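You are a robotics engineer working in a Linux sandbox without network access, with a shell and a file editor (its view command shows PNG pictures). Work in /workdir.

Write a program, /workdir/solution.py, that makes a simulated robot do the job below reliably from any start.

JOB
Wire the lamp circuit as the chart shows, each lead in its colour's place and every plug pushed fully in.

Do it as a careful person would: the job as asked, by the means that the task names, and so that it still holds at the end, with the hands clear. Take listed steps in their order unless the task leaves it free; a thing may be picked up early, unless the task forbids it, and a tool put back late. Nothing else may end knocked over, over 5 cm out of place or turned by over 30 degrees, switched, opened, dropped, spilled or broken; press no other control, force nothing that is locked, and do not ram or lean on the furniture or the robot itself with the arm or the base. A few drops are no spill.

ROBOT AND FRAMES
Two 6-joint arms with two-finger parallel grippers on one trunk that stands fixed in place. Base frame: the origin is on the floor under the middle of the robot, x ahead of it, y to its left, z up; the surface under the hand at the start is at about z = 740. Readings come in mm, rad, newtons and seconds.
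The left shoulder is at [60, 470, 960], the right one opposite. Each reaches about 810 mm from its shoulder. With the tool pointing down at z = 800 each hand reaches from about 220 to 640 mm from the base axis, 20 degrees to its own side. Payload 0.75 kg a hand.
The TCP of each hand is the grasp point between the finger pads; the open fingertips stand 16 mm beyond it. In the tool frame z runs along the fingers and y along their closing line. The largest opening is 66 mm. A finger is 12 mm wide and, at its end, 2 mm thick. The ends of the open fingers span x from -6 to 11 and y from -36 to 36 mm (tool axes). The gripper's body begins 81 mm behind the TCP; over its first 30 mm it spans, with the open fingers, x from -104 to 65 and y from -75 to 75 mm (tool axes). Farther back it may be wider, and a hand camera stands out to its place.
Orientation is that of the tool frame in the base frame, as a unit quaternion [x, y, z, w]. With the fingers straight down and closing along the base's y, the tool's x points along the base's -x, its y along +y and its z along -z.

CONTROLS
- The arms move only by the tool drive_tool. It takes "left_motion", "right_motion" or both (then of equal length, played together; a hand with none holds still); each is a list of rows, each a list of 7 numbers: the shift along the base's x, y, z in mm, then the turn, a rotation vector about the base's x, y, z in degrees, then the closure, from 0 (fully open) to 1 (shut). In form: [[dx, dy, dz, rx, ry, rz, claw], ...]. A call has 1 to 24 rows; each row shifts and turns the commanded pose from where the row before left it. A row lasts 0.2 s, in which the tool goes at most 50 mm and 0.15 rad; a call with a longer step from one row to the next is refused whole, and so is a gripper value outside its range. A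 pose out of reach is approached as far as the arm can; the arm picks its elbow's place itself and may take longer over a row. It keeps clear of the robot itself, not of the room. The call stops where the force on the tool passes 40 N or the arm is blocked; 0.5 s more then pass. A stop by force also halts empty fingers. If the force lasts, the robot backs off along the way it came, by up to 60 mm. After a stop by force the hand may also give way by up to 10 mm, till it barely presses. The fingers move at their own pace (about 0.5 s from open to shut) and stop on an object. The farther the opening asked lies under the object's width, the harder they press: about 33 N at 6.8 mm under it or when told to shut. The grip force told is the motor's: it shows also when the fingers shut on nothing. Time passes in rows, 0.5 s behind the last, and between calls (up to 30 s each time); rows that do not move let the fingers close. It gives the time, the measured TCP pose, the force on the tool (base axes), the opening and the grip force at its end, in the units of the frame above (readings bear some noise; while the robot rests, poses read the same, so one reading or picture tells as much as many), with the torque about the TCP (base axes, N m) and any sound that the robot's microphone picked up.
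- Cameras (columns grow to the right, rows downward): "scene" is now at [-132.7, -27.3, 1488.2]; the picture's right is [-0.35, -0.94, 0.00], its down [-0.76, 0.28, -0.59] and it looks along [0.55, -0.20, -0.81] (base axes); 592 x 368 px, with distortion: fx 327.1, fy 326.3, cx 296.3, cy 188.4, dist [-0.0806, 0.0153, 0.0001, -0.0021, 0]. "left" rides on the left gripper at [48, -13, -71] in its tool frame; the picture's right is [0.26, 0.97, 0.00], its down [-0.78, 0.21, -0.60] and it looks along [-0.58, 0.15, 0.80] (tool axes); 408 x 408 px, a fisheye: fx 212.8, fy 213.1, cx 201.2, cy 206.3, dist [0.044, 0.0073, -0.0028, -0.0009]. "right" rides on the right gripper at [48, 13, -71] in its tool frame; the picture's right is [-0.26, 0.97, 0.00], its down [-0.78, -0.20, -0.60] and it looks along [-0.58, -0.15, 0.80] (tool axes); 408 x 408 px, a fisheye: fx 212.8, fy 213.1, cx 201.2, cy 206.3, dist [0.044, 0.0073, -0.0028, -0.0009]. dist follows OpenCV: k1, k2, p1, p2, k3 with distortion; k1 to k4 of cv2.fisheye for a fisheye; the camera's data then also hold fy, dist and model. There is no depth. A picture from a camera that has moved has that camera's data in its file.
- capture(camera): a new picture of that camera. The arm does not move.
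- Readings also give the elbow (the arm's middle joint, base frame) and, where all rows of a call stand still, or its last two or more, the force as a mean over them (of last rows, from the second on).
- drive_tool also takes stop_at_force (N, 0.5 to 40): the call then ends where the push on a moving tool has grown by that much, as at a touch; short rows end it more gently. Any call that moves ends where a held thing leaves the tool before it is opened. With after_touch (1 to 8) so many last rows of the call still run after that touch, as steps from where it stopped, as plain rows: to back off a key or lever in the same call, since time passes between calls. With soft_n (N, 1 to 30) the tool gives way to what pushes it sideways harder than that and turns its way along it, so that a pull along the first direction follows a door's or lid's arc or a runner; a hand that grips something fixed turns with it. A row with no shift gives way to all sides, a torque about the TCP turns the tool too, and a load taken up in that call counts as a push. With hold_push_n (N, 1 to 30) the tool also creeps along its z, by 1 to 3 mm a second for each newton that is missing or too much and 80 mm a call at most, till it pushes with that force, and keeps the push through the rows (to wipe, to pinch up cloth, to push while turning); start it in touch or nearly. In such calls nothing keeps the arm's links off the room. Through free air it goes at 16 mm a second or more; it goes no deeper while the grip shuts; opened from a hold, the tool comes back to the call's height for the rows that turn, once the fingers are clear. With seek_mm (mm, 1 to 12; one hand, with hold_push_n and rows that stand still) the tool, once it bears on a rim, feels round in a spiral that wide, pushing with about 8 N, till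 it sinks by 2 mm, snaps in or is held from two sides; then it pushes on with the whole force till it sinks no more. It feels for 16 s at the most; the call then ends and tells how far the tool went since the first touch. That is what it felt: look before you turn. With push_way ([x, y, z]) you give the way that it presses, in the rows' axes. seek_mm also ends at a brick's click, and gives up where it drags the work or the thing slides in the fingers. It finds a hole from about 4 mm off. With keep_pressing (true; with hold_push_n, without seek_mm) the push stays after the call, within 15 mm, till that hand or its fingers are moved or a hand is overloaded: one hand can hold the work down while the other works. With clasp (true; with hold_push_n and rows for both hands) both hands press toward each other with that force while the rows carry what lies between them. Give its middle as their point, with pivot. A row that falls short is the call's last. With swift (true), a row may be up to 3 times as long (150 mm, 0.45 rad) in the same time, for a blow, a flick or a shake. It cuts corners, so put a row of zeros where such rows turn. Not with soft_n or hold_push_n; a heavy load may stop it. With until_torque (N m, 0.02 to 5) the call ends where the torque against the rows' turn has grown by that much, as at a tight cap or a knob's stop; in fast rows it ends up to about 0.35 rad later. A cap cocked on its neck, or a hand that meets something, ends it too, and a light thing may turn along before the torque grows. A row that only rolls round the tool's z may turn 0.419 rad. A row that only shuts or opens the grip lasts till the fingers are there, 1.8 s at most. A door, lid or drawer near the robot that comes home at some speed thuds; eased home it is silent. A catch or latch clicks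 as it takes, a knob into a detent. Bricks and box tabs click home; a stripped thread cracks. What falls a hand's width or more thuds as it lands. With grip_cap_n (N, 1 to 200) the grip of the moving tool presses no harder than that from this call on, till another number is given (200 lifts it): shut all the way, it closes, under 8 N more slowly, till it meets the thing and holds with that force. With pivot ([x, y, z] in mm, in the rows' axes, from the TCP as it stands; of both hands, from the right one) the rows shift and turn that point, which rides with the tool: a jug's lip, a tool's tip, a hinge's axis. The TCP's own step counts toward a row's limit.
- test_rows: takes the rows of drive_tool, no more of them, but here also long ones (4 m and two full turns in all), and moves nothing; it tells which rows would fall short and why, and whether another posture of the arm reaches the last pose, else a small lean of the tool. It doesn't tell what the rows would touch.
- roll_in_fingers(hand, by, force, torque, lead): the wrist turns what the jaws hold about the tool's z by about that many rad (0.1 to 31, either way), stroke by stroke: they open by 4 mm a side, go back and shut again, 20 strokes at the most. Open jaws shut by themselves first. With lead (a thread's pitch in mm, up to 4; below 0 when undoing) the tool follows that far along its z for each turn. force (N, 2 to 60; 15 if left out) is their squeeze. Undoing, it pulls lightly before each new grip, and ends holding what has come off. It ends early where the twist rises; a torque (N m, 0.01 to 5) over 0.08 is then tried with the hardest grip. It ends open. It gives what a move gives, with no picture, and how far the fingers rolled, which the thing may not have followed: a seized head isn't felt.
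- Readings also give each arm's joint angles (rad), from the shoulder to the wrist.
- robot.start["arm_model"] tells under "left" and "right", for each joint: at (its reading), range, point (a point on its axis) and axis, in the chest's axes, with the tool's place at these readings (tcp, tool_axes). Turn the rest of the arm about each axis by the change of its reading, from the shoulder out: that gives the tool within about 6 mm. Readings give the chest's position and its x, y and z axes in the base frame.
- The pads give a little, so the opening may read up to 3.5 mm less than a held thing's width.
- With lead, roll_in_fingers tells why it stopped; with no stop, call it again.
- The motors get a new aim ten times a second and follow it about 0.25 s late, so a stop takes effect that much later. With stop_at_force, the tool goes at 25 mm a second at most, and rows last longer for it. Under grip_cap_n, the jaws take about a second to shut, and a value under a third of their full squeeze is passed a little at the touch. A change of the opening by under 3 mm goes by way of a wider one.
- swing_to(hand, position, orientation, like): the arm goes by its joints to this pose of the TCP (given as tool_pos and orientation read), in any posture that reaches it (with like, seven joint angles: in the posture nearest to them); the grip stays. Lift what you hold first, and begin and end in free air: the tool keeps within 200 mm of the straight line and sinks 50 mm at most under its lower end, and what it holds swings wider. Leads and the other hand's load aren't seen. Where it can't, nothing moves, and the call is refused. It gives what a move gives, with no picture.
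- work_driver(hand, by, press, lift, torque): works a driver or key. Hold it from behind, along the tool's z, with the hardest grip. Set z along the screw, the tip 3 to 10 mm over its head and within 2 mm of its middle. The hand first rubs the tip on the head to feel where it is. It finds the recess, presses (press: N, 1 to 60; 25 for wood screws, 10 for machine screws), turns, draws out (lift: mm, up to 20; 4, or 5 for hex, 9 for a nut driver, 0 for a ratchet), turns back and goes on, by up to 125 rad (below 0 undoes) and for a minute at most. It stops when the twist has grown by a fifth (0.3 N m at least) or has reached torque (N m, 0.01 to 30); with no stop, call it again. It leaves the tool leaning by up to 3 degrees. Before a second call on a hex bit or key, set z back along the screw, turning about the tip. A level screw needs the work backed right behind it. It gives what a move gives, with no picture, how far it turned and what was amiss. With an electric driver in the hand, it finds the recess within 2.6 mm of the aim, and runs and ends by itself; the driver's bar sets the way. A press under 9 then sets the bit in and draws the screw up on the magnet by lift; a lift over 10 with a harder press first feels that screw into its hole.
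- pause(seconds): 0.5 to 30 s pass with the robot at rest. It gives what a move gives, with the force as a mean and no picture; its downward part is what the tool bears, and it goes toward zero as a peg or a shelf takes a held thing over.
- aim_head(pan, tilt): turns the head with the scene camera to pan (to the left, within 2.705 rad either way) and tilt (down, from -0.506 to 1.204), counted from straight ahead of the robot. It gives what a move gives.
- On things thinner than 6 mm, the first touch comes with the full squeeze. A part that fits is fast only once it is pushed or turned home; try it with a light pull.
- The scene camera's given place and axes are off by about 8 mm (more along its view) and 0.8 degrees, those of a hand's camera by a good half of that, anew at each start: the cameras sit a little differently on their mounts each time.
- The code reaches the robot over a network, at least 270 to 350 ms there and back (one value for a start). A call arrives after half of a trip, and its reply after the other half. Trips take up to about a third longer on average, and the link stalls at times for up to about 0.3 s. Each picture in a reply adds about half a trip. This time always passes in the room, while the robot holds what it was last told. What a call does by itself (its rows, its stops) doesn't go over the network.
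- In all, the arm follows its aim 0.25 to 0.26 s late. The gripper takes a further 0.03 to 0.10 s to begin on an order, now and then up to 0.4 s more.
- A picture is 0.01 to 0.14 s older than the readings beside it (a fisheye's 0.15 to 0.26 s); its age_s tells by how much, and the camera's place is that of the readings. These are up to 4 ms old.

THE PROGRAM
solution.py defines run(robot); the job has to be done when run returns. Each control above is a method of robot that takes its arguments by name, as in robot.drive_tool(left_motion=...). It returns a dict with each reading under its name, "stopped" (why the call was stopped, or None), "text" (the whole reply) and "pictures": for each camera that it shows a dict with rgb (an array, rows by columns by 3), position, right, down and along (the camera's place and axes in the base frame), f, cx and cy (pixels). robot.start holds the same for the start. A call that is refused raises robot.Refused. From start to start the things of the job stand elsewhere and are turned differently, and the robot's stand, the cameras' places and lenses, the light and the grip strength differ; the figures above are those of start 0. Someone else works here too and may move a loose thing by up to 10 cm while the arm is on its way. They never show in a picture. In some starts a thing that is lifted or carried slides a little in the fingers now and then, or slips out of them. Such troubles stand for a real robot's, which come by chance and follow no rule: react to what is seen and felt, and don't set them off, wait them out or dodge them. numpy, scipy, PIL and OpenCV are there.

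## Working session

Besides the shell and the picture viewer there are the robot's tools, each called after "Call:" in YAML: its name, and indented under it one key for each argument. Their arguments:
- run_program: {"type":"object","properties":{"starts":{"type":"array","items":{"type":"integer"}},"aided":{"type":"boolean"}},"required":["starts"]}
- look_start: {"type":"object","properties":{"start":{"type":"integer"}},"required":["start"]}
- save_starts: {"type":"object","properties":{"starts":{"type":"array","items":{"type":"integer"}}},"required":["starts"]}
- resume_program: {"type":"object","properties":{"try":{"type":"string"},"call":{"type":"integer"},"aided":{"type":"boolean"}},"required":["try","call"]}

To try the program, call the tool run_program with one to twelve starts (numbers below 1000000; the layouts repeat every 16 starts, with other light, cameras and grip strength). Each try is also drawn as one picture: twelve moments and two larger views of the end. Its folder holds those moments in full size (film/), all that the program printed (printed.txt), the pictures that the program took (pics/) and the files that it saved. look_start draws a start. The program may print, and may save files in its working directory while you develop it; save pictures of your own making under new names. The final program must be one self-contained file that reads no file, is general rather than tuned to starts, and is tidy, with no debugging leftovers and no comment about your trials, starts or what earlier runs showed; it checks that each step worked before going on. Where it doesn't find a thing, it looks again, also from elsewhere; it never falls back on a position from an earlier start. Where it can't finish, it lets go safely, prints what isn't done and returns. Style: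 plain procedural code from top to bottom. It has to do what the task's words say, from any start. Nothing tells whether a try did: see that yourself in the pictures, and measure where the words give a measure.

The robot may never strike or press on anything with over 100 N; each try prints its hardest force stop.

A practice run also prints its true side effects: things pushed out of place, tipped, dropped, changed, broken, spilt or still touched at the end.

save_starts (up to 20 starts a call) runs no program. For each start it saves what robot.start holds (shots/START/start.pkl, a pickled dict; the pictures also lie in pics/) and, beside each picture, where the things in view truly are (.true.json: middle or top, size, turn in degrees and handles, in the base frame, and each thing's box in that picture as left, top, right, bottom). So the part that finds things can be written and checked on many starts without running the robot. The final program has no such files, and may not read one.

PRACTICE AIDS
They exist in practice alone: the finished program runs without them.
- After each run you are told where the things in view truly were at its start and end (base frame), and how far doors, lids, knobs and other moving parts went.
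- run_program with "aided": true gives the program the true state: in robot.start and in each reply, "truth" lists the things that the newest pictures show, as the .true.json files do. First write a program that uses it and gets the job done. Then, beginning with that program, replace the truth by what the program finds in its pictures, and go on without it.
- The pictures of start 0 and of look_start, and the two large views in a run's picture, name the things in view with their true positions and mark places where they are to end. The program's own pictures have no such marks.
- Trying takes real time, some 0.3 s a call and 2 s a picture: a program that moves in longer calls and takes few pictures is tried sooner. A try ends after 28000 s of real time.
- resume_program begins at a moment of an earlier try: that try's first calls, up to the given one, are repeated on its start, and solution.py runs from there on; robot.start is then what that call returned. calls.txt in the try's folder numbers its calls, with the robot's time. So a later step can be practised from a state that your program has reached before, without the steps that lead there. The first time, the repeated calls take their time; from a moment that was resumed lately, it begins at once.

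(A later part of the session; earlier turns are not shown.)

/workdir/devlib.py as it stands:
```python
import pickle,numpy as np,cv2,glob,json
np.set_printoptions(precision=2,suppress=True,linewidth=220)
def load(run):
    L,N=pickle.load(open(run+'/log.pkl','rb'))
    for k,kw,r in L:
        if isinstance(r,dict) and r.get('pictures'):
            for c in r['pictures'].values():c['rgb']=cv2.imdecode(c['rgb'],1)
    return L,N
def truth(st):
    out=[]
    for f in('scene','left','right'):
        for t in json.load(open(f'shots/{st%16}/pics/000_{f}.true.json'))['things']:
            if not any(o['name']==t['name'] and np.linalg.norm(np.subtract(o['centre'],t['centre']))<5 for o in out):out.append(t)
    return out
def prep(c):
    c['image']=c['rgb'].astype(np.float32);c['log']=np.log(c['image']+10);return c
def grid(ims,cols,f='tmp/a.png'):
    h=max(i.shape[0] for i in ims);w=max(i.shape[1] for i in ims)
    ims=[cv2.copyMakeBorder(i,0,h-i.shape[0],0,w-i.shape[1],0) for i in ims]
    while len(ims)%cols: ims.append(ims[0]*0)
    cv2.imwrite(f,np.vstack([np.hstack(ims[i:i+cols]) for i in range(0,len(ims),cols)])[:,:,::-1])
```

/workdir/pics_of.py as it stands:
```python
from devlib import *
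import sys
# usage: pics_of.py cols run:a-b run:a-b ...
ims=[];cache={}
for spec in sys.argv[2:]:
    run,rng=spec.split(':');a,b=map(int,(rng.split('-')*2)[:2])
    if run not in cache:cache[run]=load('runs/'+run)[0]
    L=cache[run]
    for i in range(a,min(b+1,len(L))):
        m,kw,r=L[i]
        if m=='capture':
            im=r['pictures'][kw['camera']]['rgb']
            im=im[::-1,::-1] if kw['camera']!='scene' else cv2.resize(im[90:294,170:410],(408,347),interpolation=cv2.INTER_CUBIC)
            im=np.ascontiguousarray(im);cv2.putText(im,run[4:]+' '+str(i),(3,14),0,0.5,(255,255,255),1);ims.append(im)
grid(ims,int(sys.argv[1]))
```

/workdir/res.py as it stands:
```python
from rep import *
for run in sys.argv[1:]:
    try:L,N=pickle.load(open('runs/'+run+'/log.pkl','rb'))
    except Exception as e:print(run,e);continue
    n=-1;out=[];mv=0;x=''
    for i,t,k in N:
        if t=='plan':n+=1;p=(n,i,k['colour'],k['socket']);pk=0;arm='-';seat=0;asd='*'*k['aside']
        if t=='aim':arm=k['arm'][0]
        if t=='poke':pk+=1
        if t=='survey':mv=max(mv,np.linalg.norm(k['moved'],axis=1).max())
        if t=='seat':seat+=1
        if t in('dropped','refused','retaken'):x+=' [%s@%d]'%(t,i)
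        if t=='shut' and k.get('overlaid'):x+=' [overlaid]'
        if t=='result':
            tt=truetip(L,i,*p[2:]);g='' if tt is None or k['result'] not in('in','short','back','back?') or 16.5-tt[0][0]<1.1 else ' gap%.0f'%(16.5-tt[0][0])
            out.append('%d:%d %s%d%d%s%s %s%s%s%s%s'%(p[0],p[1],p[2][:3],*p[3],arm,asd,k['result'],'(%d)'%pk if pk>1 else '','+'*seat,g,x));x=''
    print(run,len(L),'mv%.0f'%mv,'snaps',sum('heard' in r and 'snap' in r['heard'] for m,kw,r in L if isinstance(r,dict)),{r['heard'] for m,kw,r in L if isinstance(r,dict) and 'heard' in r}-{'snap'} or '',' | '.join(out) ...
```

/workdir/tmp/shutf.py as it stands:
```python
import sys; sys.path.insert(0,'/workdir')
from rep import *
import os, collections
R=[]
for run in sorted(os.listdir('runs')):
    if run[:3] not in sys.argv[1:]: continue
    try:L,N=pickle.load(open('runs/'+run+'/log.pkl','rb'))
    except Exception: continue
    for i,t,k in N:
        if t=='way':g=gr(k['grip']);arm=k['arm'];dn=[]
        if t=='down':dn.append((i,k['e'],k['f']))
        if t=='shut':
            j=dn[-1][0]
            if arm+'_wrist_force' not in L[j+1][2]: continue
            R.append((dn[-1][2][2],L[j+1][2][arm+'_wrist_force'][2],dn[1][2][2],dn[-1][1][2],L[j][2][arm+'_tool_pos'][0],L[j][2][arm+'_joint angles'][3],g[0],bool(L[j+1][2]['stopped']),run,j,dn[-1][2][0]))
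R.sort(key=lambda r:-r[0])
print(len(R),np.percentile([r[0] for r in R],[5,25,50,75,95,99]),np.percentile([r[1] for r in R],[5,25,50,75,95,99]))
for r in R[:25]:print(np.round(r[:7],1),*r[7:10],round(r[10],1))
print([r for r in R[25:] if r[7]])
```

Call:
run_program:
  starts: [149,152,153,160,161,162,163,164,166,169,171,174]

```text
start 149: the program ran to its end; ended at 563 s after 364 calls; force stops 0; side effects: none; picture: runs/026_start149/film.png
truly, at the start (base frame, mm): red test lead middle [318.0, 212.0, 743.0]; red banana plug middle [395.0, 291.0, 746.0], turned -90.0 degrees; red banana plug middle [394.0, 131.0, 746.0], turned -90.0 degrees; yellow test lead middle [314.0, 216.0, 742.0]; yellow banana plug middle [417.0, 349.0, 746.0], turned -86.0 degrees; yellow banana plug middle [433.0, 95.0, 746.0], turned -86.0 degrees; blue test lead middle [333.0, -104.0, 743.0]; blue banana plug middle [393.0, -11.0, 746.0], turned -79.0 degrees; blue banana plug middle [424.0, -168.0, 746.0], turned -79.0 degrees; black test lead middle [274.0, -81.0, 742.0]; black banana plug middle [402.0, 28.0, 746.0], turned -98.0 degrees; black banana plug middle [365.0, -223.0, 746.0], turned -98.0 degrees; ammeter middle [550.0, 0.0, 802.0], turned -90.0 degrees; lamp box middle [537.0, -135.0, 800.0], turned -89.0 degrees; battery supply middle [550.0, 155.0, 795.0], turned -90.0 degrees; switch box middle [539.0, 297.0, 780.0], turned -89.0 degrees
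truly, at the end (base frame, mm): red test lead middle [393.0, 231.0, 770.0]; red banana plug middle [474.0, 281.0, 782.0], turned -93.0 degrees; red banana plug middle [477.0, 179.0, 782.0], turned -90.0 degrees; yellow test lead middle [379.0, 176.0, 756.0]; yellow banana plug middle [477.0, 325.0, 782.0], turned -92.0 degrees; yellow banana plug middle [478.0, 24.0, 782.0], turned -90.0 degrees; blue test lead middle [394.0, -70.0, 772.0]; blue banana plug middle [478.0, -24.0, 782.0], turned -90.0 degrees; blue banana plug middle [478.0, -118.0, 782.0], turned -90.0 degrees; black test lead middle [378.0, -16.0, 756.0]; black banana plug middle [477.0, 131.0, 782.0], turned -90.0 degrees; black banana plug middle [478.0, -162.0, 782.0], turned -90.0 degrees; red t-shirt middle [556.0, -469.0, 774.0]; switch box middle [548.0, 300.0, 780.0], turned -92.0 degrees; battery supply middle [550.0, 155.0, 795.0], turned -90.0 degrees
cpu 89

start 152: the program ran to its end; ended at 542 s after 360 calls; force stops 0; side effects: none; picture: runs/026_start152/film.png
truly, at the start (base frame, mm): red test lead middle [351.0, 202.0, 743.0]; red banana plug middle [411.0, 295.0, 746.0], turned -79.0 degrees; red banana plug middle [442.0, 138.0, 746.0], turned -79.0 degrees; yellow test lead middle [327.0, 188.0, 742.0]; yellow banana plug middle [410.0, 335.0, 746.0], turned -78.0 degrees; yellow banana plug middle [462.0, 86.0, 746.0], turned -78.0 degrees; blue test lead middle [368.0, -74.0, 743.0]; blue banana plug middle [455.0, -5.0, 746.0], turned -97.0 degrees; blue banana plug middle [434.0, -163.0, 746.0], turned -97.0 degrees; black test lead middle [314.0, -99.0, 742.0]; black banana plug middle [413.0, 38.0, 746.0], turned -85.0 degrees;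 black banana plug middle [436.0, -215.0, 746.0], turned -85.0 degrees; ammeter middle [588.0, 0.0, 802.0], turned -91.0 degrees; lamp box middle [600.0, -142.0, 800.0], turned -90.0 degrees; battery supply middle [600.0, 155.0, 795.0], turned -90.0 degrees
truly, at the end (base frame, mm): red test lead middle [444.0, 229.0, 770.0]; red banana plug middle [527.0, 279.0, 782.0], turned -90.0 degrees; red banana plug middle [526.0, 179.0, 782.0], turned -90.0 degrees; yellow test lead middle [427.0, 181.0, 755.0]; yellow banana plug middle [527.0, 323.0, 782.0], turned -90.0 degrees; yellow banana plug middle [526.0, 27.0, 782.0], turned -92.0 degrees; blue test lead middle [443.0, -68.0, 771.0]; blue banana plug middle [524.0, -21.0, 782.0], turned -93.0 degrees; blue banana plug middle [528.0, -120.0, 782.0], turned -90.0 degrees; black test lead middle [429.0, -17.0, 756.0]; black banana plug middle [527.0, 131.0, 782.0], turned -90.0 degrees; black banana plug middle [528.0, -164.0, 782.0], turned -90.0 degrees; red t-shirt middle [606.0, -469.0, 774.0]; switch box middle [600.0, 301.0, 780.0], turned -90.0 degrees
cpu 69

start 153: the program ran to its end; ended at 644 s after 390 calls; force stops 0; side effects: none; picture: runs/026_start153/film.png
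truly, at the start (base frame, mm): red test lead middle [289.0, 265.0, 743.0]; red banana plug middle [339.0, 364.0, 746.0], turned -73.0 degrees; red banana plug middle [386.0, 211.0, 746.0], turned -73.0 degrees; yellow test lead middle [215.0, 277.0, 742.0]; yellow banana plug middle [321.0, 409.0, 746.0], turned -87.0 degrees; yellow banana plug middle [332.0, 155.0, 746.0], turned -87.0 degrees; blue test lead middle [212.0, -14.0, 743.0]; blue banana plug middle [283.0, 71.0, 746.0], turned -86.0 degrees; blue banana plug middle [294.0, -88.0, 746.0], turned -86.0 degrees; black test lead middle [215.0, -1.0, 742.0]; black banana plug middle [334.0, 118.0, 746.0], turned -94.0 degrees; black banana plug middle [317.0, -135.0, 746.0], turned -94.0 degrees; ammeter middle [493.0, 51.0, 802.0], turned -92.0 degrees; lamp box middle [495.0, -89.0, 800.0], turned -95.0 degrees; battery supply middle [500.0, 205.0, 795.0], turned -90.0 degrees; switch box middle [500.0, 347.0, 780.0], turned -90.0 degrees
truly, at the end (base frame, mm): red test lead middle [344.0, 276.0, 771.0]; red banana plug middle [428.0, 325.0, 782.0], turned -90.0 degrees; red banana plug middle [427.0, 229.0, 782.0], turned -90.0 degrees; yellow test lead middle [324.0, 225.0, 756.0]; yellow banana plug middle [428.0, 369.0, 782.0], turned -90.0 degrees; yellow banana plug middle [422.0, 76.0, 782.0], turned -91.0 degrees; blue test lead middle [340.0, -15.0, 771.0]; blue banana plug middle [422.0, 28.0, 782.0], turned -91.0 degrees; blue banana plug middle [426.0, -63.0, 782.0], turned -94.0 degrees; black test lead middle [323.0, 40.0, 756.0]; black banana plug middle [427.0, 181.0, 782.0], turned -90.0 degrees; black banana plug middle [423.0, -107.0, 782.0], turned -95.0 degrees; switch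 box middle [500.0, 347.0, 780.0], turned -90.0 degrees; red t-shirt middle [506.0, -419.0, 774.0]; battery supply middle [500.0, 205.0, 795.0], turned -90.0 degrees
cpu 91

start 160: the program ran to its end; ended at 553 s after 342 calls; force stops 0; side effects: none; picture: runs/026_start160/film.png
truly, at the start (base frame, mm): red test lead middle [275.0, 137.0, 743.0]; red banana plug middle [364.0, 204.0, 746.0], turned -99.0 degrees; red banana plug middle [338.0, 46.0, 746.0], turned -99.0 degrees; yellow test lead middle [247.0, 108.0, 742.0]; yellow banana plug middle [356.0, 237.0, 746.0], turned -89.0 degrees; yellow banana plug middle [360.0, -17.0, 746.0], turned -89.0 degrees; blue test lead middle [277.0, -165.0, 743.0]; blue banana plug middle [374.0, -111.0, 746.0], turned -107.0 degrees; blue banana plug middle [326.0, -264.0, 746.0], turned -107.0 degrees; black test lead middle [266.0, -192.0, 742.0]; black banana plug middle [381.0, -68.0, 746.0], turned -92.0 degrees; black banana plug middle [373.0, -322.0, 746.0], turned -92.0 degrees; battery supply middle [493.0, 55.0, 795.0], turned -92.0 degrees; switch box middle [500.0, 197.0, 780.0], turned -90.0 degrees; ammeter middle [500.0, -100.0, 802.0], turned -90.0 degrees; lamp box middle [500.0, -242.0, 800.0], turned -90.0 degrees
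truly, at the end (base frame, mm): red test lead middle [341.0, 130.0, 770.0]; red banana plug middle [428.0, 175.0, 782.0], turned -90.0 degrees; red banana plug middle [421.0, 82.0, 782.0], turned -92.0 degrees; yellow test lead middle [328.0, 72.0, 755.0]; yellow banana plug middle [428.0, 219.0, 782.0], turned -90.0 degrees; yellow banana plug middle [428.0, -76.0, 782.0], turned -90.0 degrees; blue test lead middle [344.0, -171.0, 771.0]; blue banana plug middle [427.0, -124.0, 782.0], turned -90.0 degrees; blue banana plug middle [428.0, -220.0, 782.0], turned -90.0 degrees; black test lead middle [326.0, -114.0, 757.0]; black banana plug middle [419.0, 34.0, 782.0], turned -92.0 degrees; black banana plug middle [428.0, -264.0, 782.0], turned -90.0 degrees; red t-shirt middle [506.0, -569.0, 774.0]; lamp box middle [501.0, -242.0, 800.0], turned -90.0 degrees; switch box middle [501.0, 197.0, 780.0], turned -90.0 degrees; ammeter middle [500.0, -100.0, 802.0], turned -90.0 degrees
cpu 73

start 161: the program ran to its end; ended at 516 s after 334 calls; force stops 0; side effects: none; picture: runs/026_start161/film.png
truly, at the start (base frame, mm): red test lead middle [305.0, 253.0, 743.0]; red banana plug middle [402.0, 307.0, 746.0], turned -107.0 degrees; red banana plug middle [354.0, 154.0, 746.0], turned -107.0 degrees; yellow test lead middle [270.0, 242.0, 742.0]; yellow banana plug middle [392.0, 357.0, 746.0], turned -95.0 degrees; yellow banana plug middle [368.0, 104.0, 746.0], turned -95.0 degrees; blue test lead middle [306.0, -104.0, 743.0]; blue banana plug middle [368.0, -12.0, 746.0], turned -80.0 degrees; blue banana plug middle [395.0, -170.0, 746.0], turned -80.0 degrees; black test lead middle [277.0, -22.0, 742.0]; black banana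 plug middle [435.0, 37.0, 746.0], turned -119.0 degrees; black banana plug middle [313.0, -186.0, 746.0], turned -119.0 degrees; switch box middle [544.0, 303.0, 780.0], turned -85.0 degrees; ammeter middle [545.0, 4.0, 802.0], turned -91.0 degrees; battery supply middle [550.0, 155.0, 795.0], turned -90.0 degrees; lamp box middle [548.0, -141.0, 800.0], turned -93.0 degrees
truly, at the end (base frame, mm): red test lead middle [395.0, 232.0, 771.0]; red banana plug middle [478.0, 286.0, 782.0], turned -90.0 degrees; red banana plug middle [477.0, 179.0, 782.0], turned -90.0 degrees; yellow test lead middle [379.0, 178.0, 757.0]; yellow banana plug middle [478.0, 329.0, 782.0], turned -90.0 degrees; yellow banana plug middle [477.0, 26.0, 782.0], turned -90.0 degrees; blue test lead middle [394.0, -69.0, 769.0]; blue banana plug middle [476.0, -22.0, 782.0], turned -90.0 degrees; blue banana plug middle [478.0, -120.0, 782.0], turned -90.0 degrees; black test lead middle [379.0, -16.0, 755.0]; black banana plug middle [477.0, 131.0, 782.0], turned -90.0 degrees; black banana plug middle [477.0, -164.0, 782.0], turned -91.0 degrees; red t-shirt middle [556.0, -469.0, 774.0]; switch box middle [550.0, 308.0, 780.0], turned -90.0 degrees; battery supply middle [550.0, 155.0, 795.0], turned -90.0 degrees
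cpu 79

start 162: the program ran to its end; ended at 586 s after 361 calls; force stops 0; side effects: none; picture: runs/026_start162/film.png
truly, at the start (base frame, mm): red test lead middle [399.0, 180.0, 743.0]; red banana plug middle [482.0, 253.0, 746.0], turned -94.0 degrees; red banana plug middle [469.0, 94.0, 746.0], turned -94.0 degrees; yellow test lead middle [360.0, 173.0, 742.0]; yellow banana plug middle [457.0, 311.0, 746.0], turned -84.0 degrees; yellow banana plug middle [484.0, 58.0, 746.0], turned -84.0 degrees; blue test lead middle [379.0, -108.0, 743.0]; blue banana plug middle [476.0, -54.0, 746.0], turned -107.0 degrees; blue banana plug middle [429.0, -207.0, 746.0], turned -107.0 degrees; black test lead middle [334.0, -122.0, 742.0]; black banana plug middle [443.0, 6.0, 746.0], turned -89.0 degrees; black banana plug middle [447.0, -248.0, 746.0], turned -89.0 degrees; battery supply middle [600.0, 105.0, 795.0], turned -90.0 degrees; switch box middle [591.0, 254.0, 780.0], turned -87.0 degrees; ammeter middle [600.0, -50.0, 802.0], turned -90.0 degrees; lamp box middle [592.0, -190.0, 800.0], turned -91.0 degrees
truly, at the end (base frame, mm): red test lead middle [445.0, 181.0, 771.0]; red banana plug middle [528.0, 234.0, 782.0], turned -90.0 degrees; red banana plug middle [528.0, 129.0, 782.0], turned -90.0 degrees; yellow test lead middle [430.0, 125.0, 757.0]; yellow banana plug middle [528.0, 278.0, 782.0], turned -90.0 degrees; yellow banana plug middle [528.0, -26.0, 782.0], turned -90.0 degrees; blue test lead middle [445.0, -123.0, 770.0]; blue banana plug middle [528.0, -74.0, 782.0], turned -90.0 degrees; blue banana plug middle [528.0, -174.0, 782.0], turned -90.0 degrees; black test lead middle [429.0, -70.0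, 754.0]; black banana plug middle [527.0, 81.0, 782.0], turned -90.0 degrees; black banana plug middle [528.0, -218.0, 782.0], turned -90.0 degrees; red t-shirt middle [606.0, -519.0, 774.0]; switch box middle [601.0, 256.0, 780.0], turned -90.0 degrees
cpu 88

start 163: the program ran to its end; ended at 611 s after 389 calls; force stops 0; side effects: none; picture: runs/026_start163/film.png
truly, at the start (base frame, mm): red test lead middle [278.0, 92.0, 743.0]; red banana plug middle [367.0, 158.0, 746.0], turned -100.0 degrees; red banana plug middle [340.0, 0.0, 746.0], turned -100.0 degrees; yellow test lead middle [253.0, 68.0, 742.0]; yellow banana plug middle [348.0, 207.0, 746.0], turned -83.0 degrees; yellow banana plug middle [378.0, -45.0, 746.0], turned -83.0 degrees; blue test lead middle [288.0, -233.0, 743.0]; blue banana plug middle [367.0, -155.0, 746.0], turned -91.0 degrees; blue banana plug middle [363.0, -315.0, 746.0], turned -91.0 degrees; black test lead middle [261.0, -259.0, 742.0]; black banana plug middle [362.0, -123.0, 746.0], turned -86.0 degrees; black banana plug middle [381.0, -377.0, 746.0], turned -86.0 degrees; battery supply middle [500.0, 5.0, 795.0], turned -90.0 degrees; switch box middle [496.0, 155.0, 780.0], turned -92.0 degrees; ammeter middle [493.0, -151.0, 802.0], turned -94.0 degrees; lamp box middle [500.0, -292.0, 800.0], turned -90.0 degrees
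truly, at the end (base frame, mm): red test lead middle [345.0, 80.0, 770.0]; red banana plug middle [428.0, 132.0, 782.0], turned -90.0 degrees; red banana plug middle [428.0, 29.0, 782.0], turned -90.0 degrees; yellow test lead middle [327.0, 32.0, 754.0]; yellow banana plug middle [427.0, 176.0, 782.0], turned -90.0 degrees; yellow banana plug middle [426.0, -124.0, 782.0], turned -94.0 degrees; blue test lead middle [342.0, -219.0, 771.0]; blue banana plug middle [423.0, -172.0, 782.0], turned -94.0 degrees; blue banana plug middle [428.0, -270.0, 782.0], turned -90.0 degrees; black test lead middle [329.0, -167.0, 756.0]; black banana plug middle [427.0, -19.0, 782.0], turned -90.0 degrees; black banana plug middle [428.0, -314.0, 782.0], turned -90.0 degrees; lamp box middle [501.0, -292.0, 800.0], turned -90.0 degrees; red t-shirt middle [506.0, -619.0, 774.0]; ammeter middle [497.0, -153.0, 802.0], turned -94.0 degrees; switch box middle [501.0, 154.0, 780.0], turned -90.0 degrees
cpu 81

start 164: the program ran to its end; ended at 639 s after 402 calls; force stops 0; side effects: none; picture: runs/026_start164/film.png
truly, at the start (base frame, mm): red test lead middle [311.0, 145.0, 743.0]; red banana plug middle [396.0, 217.0, 746.0], turned -96.0 degrees; red banana plug middle [378.0, 57.0, 746.0], turned -96.0 degrees; yellow test lead middle [278.0, 135.0, 742.0]; yellow banana plug middle [380.0, 270.0, 746.0], turned -86.0 degrees; yellow banana plug middle [398.0, 16.0, 746.0], turned -86.0 degrees; blue test lead middle [301.0, -168.0, 743.0]; blue banana plug middle [354.0, -71.0, 746.0], turned -75.0 degrees; blue banana plug middle [396.0, -226.0, 746.0], turned -75.0 degrees; black test lead middle [234.0, -164.0, 742.0]; black banana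 plug middle [336.0, -29.0, 746.0], turned -86.0 degrees; black banana plug middle [353.0, -283.0, 746.0], turned -86.0 degrees; ammeter middle [548.0, -103.0, 802.0], turned -89.0 degrees; lamp box middle [550.0, -242.0, 800.0], turned -90.0 degrees; battery supply middle [548.0, 53.0, 795.0], turned -92.0 degrees; switch box middle [543.0, 197.0, 780.0], turned -92.0 degrees
truly, at the end (base frame, mm): red test lead middle [393.0, 127.0, 771.0]; red banana plug middle [478.0, 175.0, 782.0], turned -90.0 degrees; red banana plug middle [476.0, 79.0, 782.0], turned -91.0 degrees; yellow test lead middle [379.0, 70.0, 756.0]; yellow banana plug middle [478.0, 219.0, 782.0], turned -90.0 degrees; yellow banana plug middle [476.0, -81.0, 782.0], turned -89.0 degrees; blue test lead middle [393.0, -173.0, 773.0]; blue banana plug middle [476.0, -129.0, 782.0], turned -89.0 degrees; blue banana plug middle [478.0, -220.0, 782.0], turned -89.0 degrees; black test lead middle [377.0, -115.0, 756.0]; black banana plug middle [475.0, 31.0, 782.0], turned -92.0 degrees; black banana plug middle [477.0, -264.0, 782.0], turned -90.0 degrees; red t-shirt middle [556.0, -569.0, 774.0]; lamp box middle [551.0, -242.0, 800.0], turned -90.0 degrees; switch box middle [551.0, 197.0, 780.0], turned -90.0 degrees
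cpu 85

start 166: the program ran to its end; ended at 693 s after 434 calls; force stops 0; side effects: none; picture: runs/026_start166/film.png
truly, at the start (base frame, mm): red test lead middle [381.0, 89.0, 743.0]; red banana plug middle [410.0, 196.0, 746.0], turned -61.0 degrees; red banana plug middle [487.0, 56.0, 746.0], turned -61.0 degrees; yellow test lead middle [338.0, 141.0, 742.0]; yellow banana plug middle [472.0, 243.0, 746.0], turned -101.0 degrees; yellow banana plug middle [422.0, -6.0, 746.0], turned -101.0 degrees; blue test lead middle [360.0, -170.0, 743.0]; blue banana plug middle [465.0, -133.0, 746.0], turned -117.0 degrees; blue banana plug middle [392.0, -276.0, 746.0], turned -117.0 degrees; black test lead middle [337.0, -220.0, 742.0]; black banana plug middle [422.0, -74.0, 746.0], turned -79.0 degrees; black banana plug middle [470.0, -324.0, 746.0], turned -79.0 degrees; ammeter middle [591.0, -94.0, 802.0], turned -90.0 degrees; battery supply middle [600.0, 55.0, 795.0], turned -90.0 degrees; switch box middle [593.0, 194.0, 780.0], turned -84.0 degrees; lamp box middle [596.0, -242.0, 800.0], turned -89.0 degrees
truly, at the end (base frame, mm): red test lead middle [443.0, 123.0, 770.0]; red banana plug middle [526.0, 170.0, 782.0], turned -87.0 degrees; red banana plug middle [528.0, 79.0, 782.0], turned -90.0 degrees; yellow test lead middle [419.0, 69.0, 756.0]; yellow banana plug middle [523.0, 214.0, 782.0], turned -86.0 degrees; yellow banana plug middle [520.0, -74.0, 782.0], turned -89.0 degrees; blue test lead middle [440.0, -176.0, 771.0]; blue banana plug middle [522.0, -122.0, 782.0], turned -89.0 degrees; blue banana plug middle [524.0, -226.0, 782.0], turned -86.0 degrees; black test lead middle [431.0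, -122.0, 755.0]; black banana plug middle [528.0, 31.0, 782.0], turned -90.0 degrees; black banana plug middle [526.0, -269.0, 782.0], turned -87.0 degrees; red t-shirt middle [606.0, -569.0, 774.0]; lamp box middle [598.0, -243.0, 800.0], turned -87.0 degrees
cpu 115

start 169: the program ran to its end; ended at 570 s after 374 calls; force stops 0; side effects: none; picture: runs/026_start169/film.png
truly, at the start (base frame, mm): red test lead middle [289.0, 265.0, 743.0]; red banana plug middle [339.0, 364.0, 746.0], turned -73.0 degrees; red banana plug middle [386.0, 211.0, 746.0], turned -73.0 degrees; yellow test lead middle [215.0, 277.0, 742.0]; yellow banana plug middle [321.0, 409.0, 746.0], turned -88.0 degrees; yellow banana plug middle [332.0, 155.0, 746.0], turned -87.0 degrees; blue test lead middle [212.0, -14.0, 743.0]; blue banana plug middle [283.0, 71.0, 746.0], turned -86.0 degrees; blue banana plug middle [294.0, -89.0, 746.0], turned -86.0 degrees; black test lead middle [215.0, -1.0, 742.0]; black banana plug middle [334.0, 118.0, 746.0], turned -94.0 degrees; black banana plug middle [317.0, -135.0, 746.0], turned -94.0 degrees; ammeter middle [493.0, 51.0, 802.0], turned -92.0 degrees; lamp box middle [495.0, -90.0, 800.0], turned -95.0 degrees; switch box middle [500.0, 347.0, 780.0], turned -90.0 degrees; battery supply middle [500.0, 205.0, 795.0], turned -90.0 degrees
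truly, at the end (base frame, mm): red test lead middle [344.0, 277.0, 771.0]; red banana plug middle [428.0, 325.0, 782.0], turned -90.0 degrees; red banana plug middle [427.0, 229.0, 782.0], turned -90.0 degrees; yellow test lead middle [327.0, 222.0, 755.0]; yellow banana plug middle [428.0, 369.0, 782.0], turned -90.0 degrees; yellow banana plug middle [428.0, 78.0, 782.0], turned -90.0 degrees; blue test lead middle [344.0, -18.0, 772.0]; blue banana plug middle [428.0, 30.0, 782.0], turned -91.0 degrees; blue banana plug middle [428.0, -70.0, 782.0], turned -90.0 degrees; black test lead middle [328.0, 34.0, 755.0]; black banana plug middle [427.0, 181.0, 782.0], turned -90.0 degrees; black banana plug middle [427.0, -114.0, 782.0], turned -90.0 degrees; switch box middle [501.0, 347.0, 780.0], turned -90.0 degrees; red t-shirt middle [506.0, -419.0, 774.0]; battery supply middle [500.0, 205.0, 795.0], turned -90.0 degrees
cpu 85

start 171: the program ran to its end; ended at 511 s after 320 calls; force stops 0; side effects: none; picture: runs/026_start171/film.png
truly, at the start (base frame, mm): red test lead middle [288.0, 239.0, 743.0]; red banana plug middle [360.0, 323.0, 746.0], turned -87.0 degrees; red banana plug middle [368.0, 163.0, 746.0], turned -87.0 degrees; yellow test lead middle [239.0, 261.0, 742.0]; yellow banana plug middle [360.0, 378.0, 746.0], turned -95.0 degrees; yellow banana plug middle [339.0, 125.0, 746.0], turned -95.0 degrees; blue test lead middle [237.0, 4.0, 743.0]; blue banana plug middle [314.0, 78.0, 746.0], turned -94.0 degrees; blue banana plug middle [314.0, -81.0, 746.0], turned -94.0 degrees; black test lead middle [255.0, -78.0, 743.0]; black banana plug middle [382.0, 34.0, 746.0], turned -97.0 degrees; black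 banana plug middle [350.0, -219.0, 746.0], turned -97.0 degrees; ammeter middle [499.0, -4.0, 802.0], turned -89.0 degrees; lamp box middle [496.0, -154.0, 800.0], turned -96.0 degrees; switch box middle [489.0, 302.0, 780.0], turned -86.0 degrees; battery supply middle [490.0, 161.0, 795.0], turned -87.0 degrees
truly, at the end (base frame, mm): red test lead middle [339.0, 232.0, 773.0]; red banana plug middle [428.0, 283.0, 782.0], turned -90.0 degrees; red banana plug middle [416.0, 181.0, 782.0], turned -87.0 degrees; yellow test lead middle [330.0, 172.0, 756.0]; yellow banana plug middle [428.0, 327.0, 782.0], turned -90.0 degrees; yellow banana plug middle [426.0, 19.0, 782.0], turned -89.0 degrees; blue test lead middle [344.0, -71.0, 766.0]; blue banana plug middle [427.0, -29.0, 782.0], turned -90.0 degrees; blue banana plug middle [426.0, -125.0, 782.0], turned -95.0 degrees; black test lead middle [324.0, -20.0, 760.0]; black banana plug middle [418.0, 133.0, 782.0], turned -87.0 degrees; black banana plug middle [421.0, -169.0, 782.0], turned -95.0 degrees; red t-shirt middle [506.0, -469.0, 774.0]; switch box middle [501.0, 305.0, 780.0], turned -90.0 degrees; battery supply middle [490.0, 161.0, 795.0], turned -87.0 degrees; lamp box middle [496.0, -154.0, 800.0], turned -96.0 degrees
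cpu 71

start 174: the program ran to its end; ended at 519 s after 312 calls; force stops 0; side effects: none; picture: runs/026_start174/film.png
truly, at the start (base frame, mm): red test lead middle [318.0, 22.0, 745.0]; red banana plug middle [325.0, 124.0, 746.0], turned -54.0 degrees; red banana plug middle [429.0, 22.0, 746.0], turned -45.0 degrees; yellow test lead middle [323.0, 97.0, 742.0]; yellow banana plug middle [436.0, 221.0, 746.0], turned -91.0 degrees; yellow banana plug middle [430.0, -33.0, 746.0], turned -91.0 degrees; blue test lead middle [312.0, -244.0, 743.0]; blue banana plug middle [382.0, -162.0, 746.0], turned -85.0 degrees; blue banana plug middle [396.0, -321.0, 746.0], turned -85.0 degrees; black test lead middle [250.0, -161.0, 742.0]; black banana plug middle [400.0, -84.0, 746.0], turned -112.0 degrees; black banana plug middle [306.0, -320.0, 746.0], turned -112.0 degrees; battery supply middle [550.0, 5.0, 795.0], turned -90.0 degrees; switch box middle [550.0, 147.0, 780.0], turned -90.0 degrees; ammeter middle [546.0, -147.0, 802.0], turned -88.0 degrees; lamp box middle [550.0, -292.0, 800.0], turned -90.0 degrees
truly, at the end (base frame, mm): red test lead middle [393.0, 77.0, 772.0]; red banana plug middle [478.0, 125.0, 782.0], turned -90.0 degrees; red banana plug middle [477.0, 29.0, 782.0], turned -90.0 degrees; yellow test lead middle [377.0, 20.0, 756.0]; yellow banana plug middle [478.0, 169.0, 782.0], turned -90.0 degrees; yellow banana plug middle [473.0, -127.0, 782.0], turned -87.0 degrees; blue test lead middle [393.0, -218.0, 771.0]; blue banana plug middle [476.0, -175.0, 782.0], turned -87.0 degrees; blue banana plug middle [478.0, -270.0, 782.0], turned -90.0 degrees; black test lead middle [378.0, -167.0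, 756.0]; black banana plug middle [477.0, -19.0, 782.0], turned -90.0 degrees; black banana plug middle [478.0, -314.0, 782.0], turned -90.0 degrees; lamp box middle [551.0, -292.0, 800.0], turned -90.0 degrees; red t-shirt middle [556.0, -619.0, 774.0]; ammeter middle [547.0, -147.0, 802.0], turned -87.0 degrees; switch box middle [551.0, 147.0, 780.0], turned -90.0 degrees
cpu 70
```

```bash
cd /workdir; python3 res.py $(ls runs | grep 026_); python3 tmp/pokestat.py 026 | tail -22; python3 tmp/shutf.py 026 | head -8; cat runs/026_*/printed.txt | sort | uniq -c | grep -v cpu
```

```text
026_start149 365 mv15 snaps 8  0:34 red01l in | 1:68 red10l in | 2:100 blu21r missed [retaken@119] | 3:138 blu30r in | 4:173 yel00l in | 5:210 bla31r in | 6:243 bla11l moved | 7:262 blu21l in | 8:296 yel20l in | 9:331 bla11l in [overlaid] 
026_start152 361 mv7 snaps 8  0:32 red01l in | 1:64 red10l in | 2:95 blu21r in | 3:130 blu30r in | 4:164 yel00l in+ | 5:210 bla11l in | 6:242 yel20l short+ | 7:279 yel20r back?+ | 8:289 bla31r in | 9:323 yel20l in [overlaid] 
026_start153 391 mv5 snaps 8  0:34 red01l in | 1:69 red10l in | 2:101 blu21l moved | 3:118 blu30r in | 4:151 yel00l in | 5:191 bla31r in | 6:223 blu21l moved | 7:240 blu21l* moved | 8:256 blu21l in | 9:291 bla11l* moved | 10:308 yel20l in(2) | 11:356 bla11l in [overlaid] 
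026_start160 343 mv7 snaps 8  0:36 red01l in | 1:69 red10l in | 2:101 blu21r in | 3:132 blu30r in | 4:164 yel00l in | 5:197 bla11r in(3) [retaken@231] | 6:266 yel20r in | 7:299 bla31r no way | 8:307 bla31r in 
026_start161 335 mv9 snaps 8  0:34 red01l in | 1:68 red10l in | 2:100 blu21r in | 3:132 blu30r in | 4:165 yel00l in | 5:201 bla31r in | 6:233 yel20l* moved | 7:251 bla11l in(2) | 8:300 yel20l in 
026_start162 362 mv10 snaps 8  0:34 red01l in | 1:71 red10l in | 2:103 blu21r in | 3:138 blu30r in | 4:171 yel00l in | 5:204 bla31r in | 6:238 bla11l* moved | 7:255 yel20l in | 8:287 bla11l in(3) 
026_start163 390 mv8 snaps 8  0:36 red01l in+ | 1:82 red10l in(2) | 2:132 blu21r in | 3:164 blu30r in | 4:198 yel00l missed [retaken@218] [retaken@231] | 5:239 bla31r in | 6:274 yel00l in | 7:307 yel20r* moved | 8:326 bla11r in | 9:358 yel20r in 
026_start164 403 mv10 snaps 8 {'pop'} 0:34 red01l in(2)++ | 1:120 red10l moved | 2:139 blu21r in | 3:172 blu30r in | 4:207 bla31r in | 5:243 yel20r in | 6:276 bla11l no way | 7:281 yel00l in | 8:315 red10l in(2) | 9:365 bla11l in [overlaid] 
026_start166 435 mv10 snaps 8  0:34 red01l in | 1:66 red10r moved [overlaid] | 2:91 blu21r in | 3:124 blu30r in | 4:157 bla31r in(2) | 5:208 red10l in(3) | 6:279 yel00l in | 7:313 yel20r* moved | 8:331 bla11l in | 9:363 yel20r in(3) 
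026_start169 375 mv7 snaps 8  0:36 red01l in | 1:68 red10l in | 2:102 blu21l moved | 3:119 blu30r in | 4:158 yel00l in(2) | 5:210 bla31r in | 6:246 blu21l in [overlaid] [retaken@264] | 7:283 yel20l* moved | 8:299 bla11l in | 9:330 yel20l in+ 
026_start171 321 mv17 snaps 8  0:36 red01l in | 1:69 red10l in | 2:101 blu21l in | 3:133 blu30r in | 4:166 yel00l in | 5:205 bla31r in | 6:237 yel20l* moved | 7:254 bla11l in [overlaid] | 8:287 yel20l in 
026_start174 313 mv10 snaps 8  0:36 red01l in | 1:73 red10r in | 2:106 blu21r in | 3:140 blu30r in | 4:172 yel00l in | 5:206 yel20r in | 6:238 bla11r no way | 7:243 bla31r in | 8:279 bla11r in 
('yellow', (2, 0), 'right') 5 first-miss 1 [3]

(10, np.float64(42.0)) 16 first-miss 1 [2]
(15, np.float64(38.0)) 15 first-miss 2 [2, 2]
(20, np.float64(36.0)) 48 first-miss 5 [2, 2, 2, 3, 3]
(25, np.float64(35.0)) 16 first-miss 3 [3, 2, 3]
(30, np.float64(35.0)) 4 first-miss 0 []

left 57 first-miss 8 [2, 2, 3, 2, 2, 2, 3, 2]
right 42 first-miss 3 [3, 2, 3]

026_start153 308 yellow (2, 0) left (20, np.float64(36.0)) in [2.9, -3.7]- d [1.5, -0.7]+ d8.6
026_start160 197 black (1, 1) right (25, np.float64(35.0)) in [0.1, 0.2]- d3.4 [0.8, -1.0]- d1.9 [-1.2, -1.0]+ d6.7
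026_start161 251 black (1, 1) left (25, np.float64(35.0)) in [-0.1, -0.7]- d3.2 [-1.1, 0.2]+ d3.3
026_start162 287 black (1, 1) left (25, np.float64(35.0)) in [0.0, -0.5]- d2.8 [-0.9, 0.6]- d2.2 [1.8, -1.5]+ d5.2
026_start163 82 red (1, 0) left (20, np.float64(36.0)) in [-0.4, -0.5]- d3.1 [0.8, 1.3]+ d7.1
026_start164 34 red (0, 1) left (15, np.float64(38.0)) in [-0.5, 0.8]+ d6.9 [-0.6, 0.3]+ d7.9
026_start164 315 red (1, 0) left (20, np.float64(36.0)) in [-0.2, 0.5]- d4.2 [0.2, -0.5]+ d7.8
026_start166 157 black (3, 1) right (15, np.float64(38.0)) in [2.8, 0.4]- d [0.7, -0.4]+ d8.7
026_start166 208 red (1, 0) left (20, np.float64(36.0)) in [-1.7, 0.9]- d3.7 [-0.9, 0.6]- d3.7 [0.3, 0.4]+ d3.6
026_start166 363 yellow (2, 0) right (20, np.float64(36.0)) in [-0.0, 0.3]- d4.8 [1.5, 0.7]- d0.8 [0.8, 0.5]+ d8.6
026_start169 158 yellow (0, 0) left (10, np.float64(42.0)) in [0.3, 0.8]- d4.5 [-0.4, 0.3]+ d9.1
113 [ 5.22  6.5   8.   10.3  12.56 13.89] [ 3.    4.8   6.1   7.9  11.44 16.25]
[ 14.2  10.7   2.9   1.2 353.9   2.2  15. ] False 026_start160 315 -5.9
[ 13.9   7.5   2.    0.9 409.9   2.2  15. ] False 026_start149 183 -16.0
[ 13.8   9.8   2.5   0.1 347.5   2.4  10. ] False 026_start171 175 -8.0
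[ 13.1   9.3   3.8   0.7 446.7   1.9  20. ] False 026_start162 212 -11.8
[ 12.9   6.5   2.6   1.2 359.3   2.1  20. ] False 026_start149 218 -10.1
[ 12.8  15.9   3.5   1.  310.3   2.6  10. ] False 026_start169 167 -7.0
[ 12.4   9.5   2.8  -0.  345.5   2.2  15. ] False 026_start160 171 -10.2
```

View /workdir/runs/026_start166/film.png

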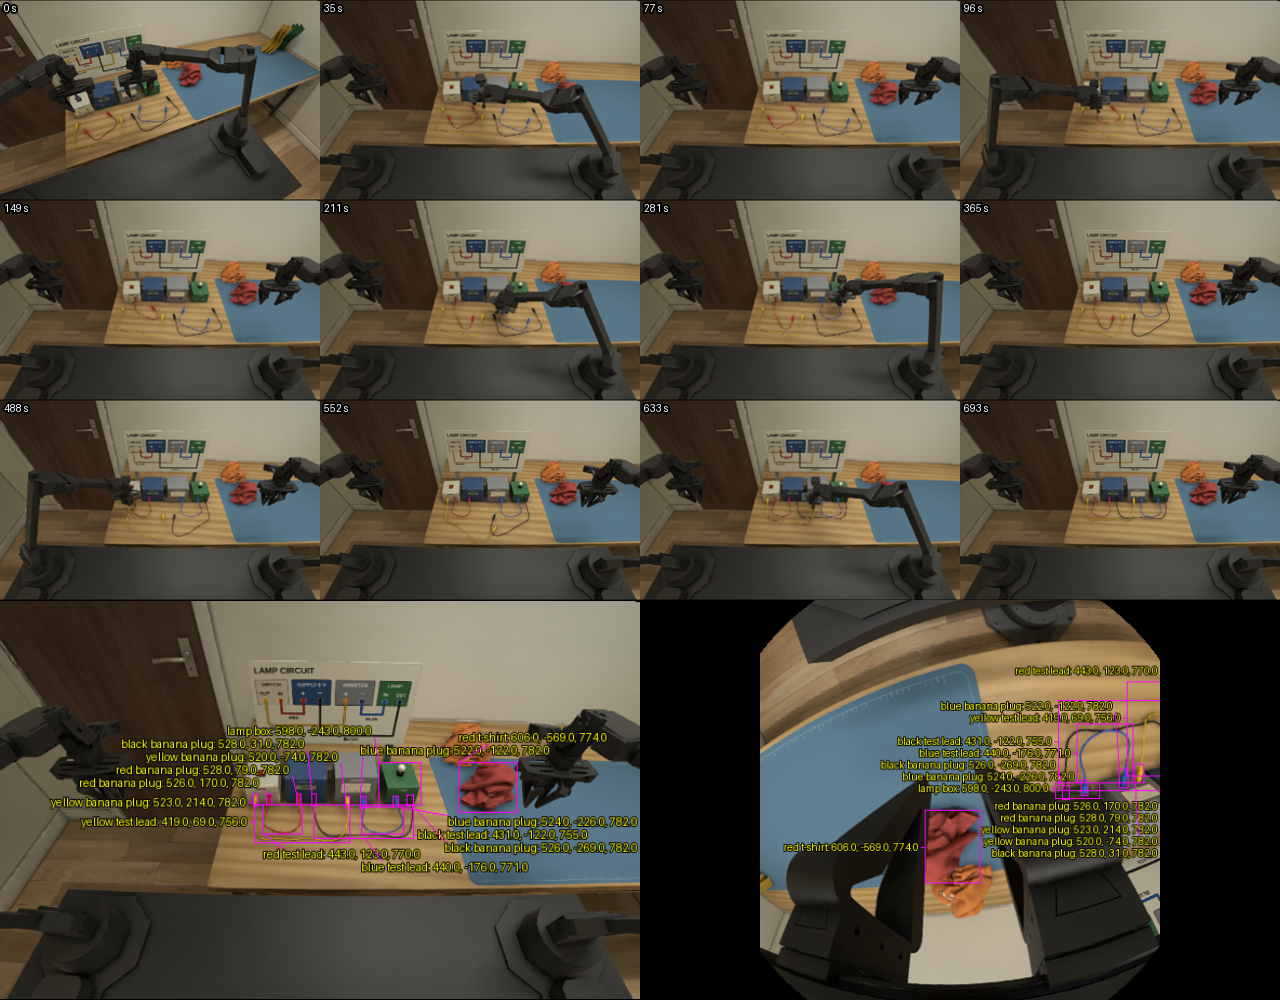

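```bash
cd /workdir; python3 rep.py 026_start152 6 7 | grep -v "^  look\|^ down"; python3 rep.py 026_start164 0 | grep  "push\|pull\|poke\|seat\|regrip\|drawn\|run -2"
```

```text
== 6 242 yellow (2, 0) False [466.5, 91.2, 746.0, 10.0]
 aim left ((25, np.float64(35.0)), None)
 hover [467.5, 89.6, 743.8, 11.8] [0.0, 0.0, 0.0, 0.0]
 way left (25, np.float64(35.0)) None
 fit 0.67 [470.9, 90.8, 741.1, 12.9] [0.0, 0.0, 0.0, 0.0]
 shut 10.9 [-25.9, 0.0, 25.8]
 held 0.40 [5.3, -0.3, -1.0] [-0.1, 1.3, -0.3]
  stage 252 {'askew': 1.14, 'step': -12.0, 'seen': False}
 held 0.43 [-0.1, -0.0, -1.6] [-0.0, 1.6, -0.1]
  stage 254 {'askew': 1.62, 'step': -12.0, 'seen': True}
 run 50 [0.0, 0.7, 1.6] [-4.7, 7.5, 1.1] 
 run 35 [0.3, 0.1, -0.4] [-5.8, 7.5, 1.0] 
 held 0.39 [0.0, 0.3, 1.7] [-0.0, -1.5, 0.2]
 run 24 [0.5, -0.7, 0.5] [-5.1, 7.2, 1.5] 
 held 0.47 [-0.4, 0.4, 5.2] [-0.0, -4.6, 0.5]
 run 14 [-1.0, -1.2, 0.8] [-5.4, 6.8, 2.3] 
 held 0.45 [-0.0, -0.2, -2.7] [0.0, 2.5, -0.3]
 run 8 [0.8, -0.4, 0.0] [-6.5, 7.5, 1.2] 
 held 0.41 [0.0, -0.0, 0.8] [0.0, -1.1, -0.1]
 run 3 [-0.4, -1.6, 0.3] [-6.5, 7.3, 0.9] 
 run -2 [0.8, -1.1, 0.1] [-5.7, 7.5, 2.3] [-0.2, -0.5, 0.8]
 push d7.8 f0.9 [5.0, 1.9, 0.4] [-0.9, 0.0, -0.2] 
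 push d12.5 f5.1 [9.6, 4.2, 0.4] [-5.1, 1.1, -0.2] 
 push d13.0 f13.3 [10.3, 3.6, -0.3] [-13.3, 3.8, 2.1] 
 push d23.4 f15.8 [20.5, 9.9, -0.7] [-15.8, -1.6, 0.3] 
 push d24.5 f21.8 [21.7, 8.1, -1.5] [-21.8, 2.2, 0.5] 
  poke 271 {'at': [-1.15, 1.12], 'went_in': np.True_}
 seat 0.28 bare 0.0 [528.9, 29.0, 782.6, -1.0] [-0.4, 3.4, -4.0, -5.1, 0.2, 1.8]
 regrip [2.4, 0.5, -2.3, 0.1, -0.2, 0.1]
  result 276 {'result': 'short'}
 survey 279 [4.0, 0.9, -4.0, -0.8, 4.0, 0.8, -5.2, -1.5]
== 7 279 yellow (2, 0) False [-30.0, 0.0, 0.0, 0.0]
 aim right None
 seat 0.33 bare 0.0 [501.7, 24.7, 781.5, -0.7] [11.5, -0.3, 1.4, 0.1, -0.7, 1.1]
 regrip [2.1, -0.0, 1.9, 0.2, -0.3, 0.0]
  result 286 {'result': 'back?'}
 survey 289 [4.0, 0.9, -4.0, -0.8, 4.0, 0.8, -5.2, -1.5]
 run -2 [-0.3, -0.6, 0.4] [-5.4, 5.3, 0.5] [-0.2, 2.6, -0.6]
 push d3.5 f2.8 [1.9, -0.1, -1.7] [-2.8, 0.9, -0.6] 
 push d6.9 f3.3 [5.2, 0.3, -2.8] [-3.3, -0.1, -0.9] 
 push d10.7 f3.0 [9.0, 0.2, -2.7] [-3.0, -1.3, 1.7] 
 push d13.9 f6.5 [12.3, 0.3, -2.8] [-6.5, -0.3, 1.0] 
 push d18.1 f8.1 [16.5, 0.1, -2.7] [-8.1, -0.9, 1.1] 
 push d21.3 f10.9 [19.6, -0.7, -3.0] [-10.9, -1.6, 0.4] 
 push d27.2 f10.6 [25.5, -0.8, -3.0] [-10.7, -4.3, -1.8] 
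 push d27.6 f18.4 [26.0, -1.5, -2.9] [-18.4, 2.0, 2.8] 
 push d27.8 f24.4 [26.3, -1.4, -2.7] [-24.4, 0.6, 3.9] 
  poke 65 {'at': [-0.54, 0.79], 'went_in': np.True_}
 seat 0.95 bare 0.0 [474.5, 179.4, 780.1, -0.0] [1.9, 1.8, 0.5, -6.8, 3.1, -1.8]
 regrip [-2.5, 0.0, -4.9, 0.0, 0.1, -0.7]
 push d19.1 f11.9 [-0.1, 0.4, 0.4] [-11.9, 9.3, 1.4] 
 push d19.4 f22.0 [0.3, 0.7, 0.8] [-22.0, 8.6, -1.2] 
 push d19.4 f28.8 [0.3, 1.2, 1.3] [-28.8, 6.3, -0.4] 
 seat 0.89 bare 0.0 [477.2, 179.6, 781.1, -0.1] [-3.0, 1.1, -1.0, -8.0, 1.4, -0.9]
 regrip [-2.8, 2.7, -0.1, -7.8, 1.5, -0.9]
 push d17.2 f8.9 [0.1, -0.0, 0.1] [-8.9, 4.6, 0.5] 
 push d18.1 f13.0 [1.0, -0.9, 0.5] [-13.0, 0.4, 0.7] 
 push d18.2 f21.4 [1.1, -0.8, 0.5] [-21.4, 3.8, 0.3] 
 push d18.4 f25.5 [1.3, -0.6, 0.6] [-25.5, 1.3, 0.4] 
 pull b0.1 p6.0 [-0.1, -0.4, -0.0] [6.3, -3.8, 0.5]  
 pull b0.2 p8.0 [-0.2, -0.8, -0.3] [10.4, -3.5, 0.8]  
 pull b0.3 p10.0 [-0.3, -0.8, -0.3] [11.0, -3.0, 0.4]  
 pull b1.1 p12.0 [-1.1, -0.8, -0.6] [8.5, -0.1, 1.2]  
 pull b2.5 p14.0 [-2.5, -1.0, -0.8] [12.9, -2.3, 1.7]  
 pull b9.6 p10.5 [-9.6, -1.5, -3.3] [8.7, 0.1, 2.1]  
 pull b28.2 p1.1 [-28.2, -13.7, -7.7] [4.5, -4.3, 0.0]  pop
  drawn 93 {'out': True, 'friction': 5.4}
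 run -2 [-0.0, -0.6, -0.3] [-5.7, 4.7, 1.4] [-0.2, -0.7, -1.2]
 push d5.1 f0.9 [3.2, 0.4, -0.2] [-0.9, 0.5, -1.2] 
 push d7.9 f3.1 [5.9, 0.5, -0.3] [-3.1, 0.5, 1.5] 
 push d12.6 f4.1 [10.6, 0.8, -0.1] [-4.1, -0.9, -1.7] 
 push d14.1 f8.6 [12.1, 0.8, 0.0] [-8.6, -1.1, 1.3] 
 push d17.3 f11.4 [15.3, 0.8, 0.1] [-11.4, -1.0, -0.4] 
 push d19.5 f16.2 [17.5, 0.9, 0.4] [-16.2, 0.8, 0.3] 
  poke 115 {'at': [-0.57, 0.32], 'went_in': np.True_}
```

```bash
cd /workdir; python3 pics_of.py 4 026_start152:252-290
```

```text
(no output)
```

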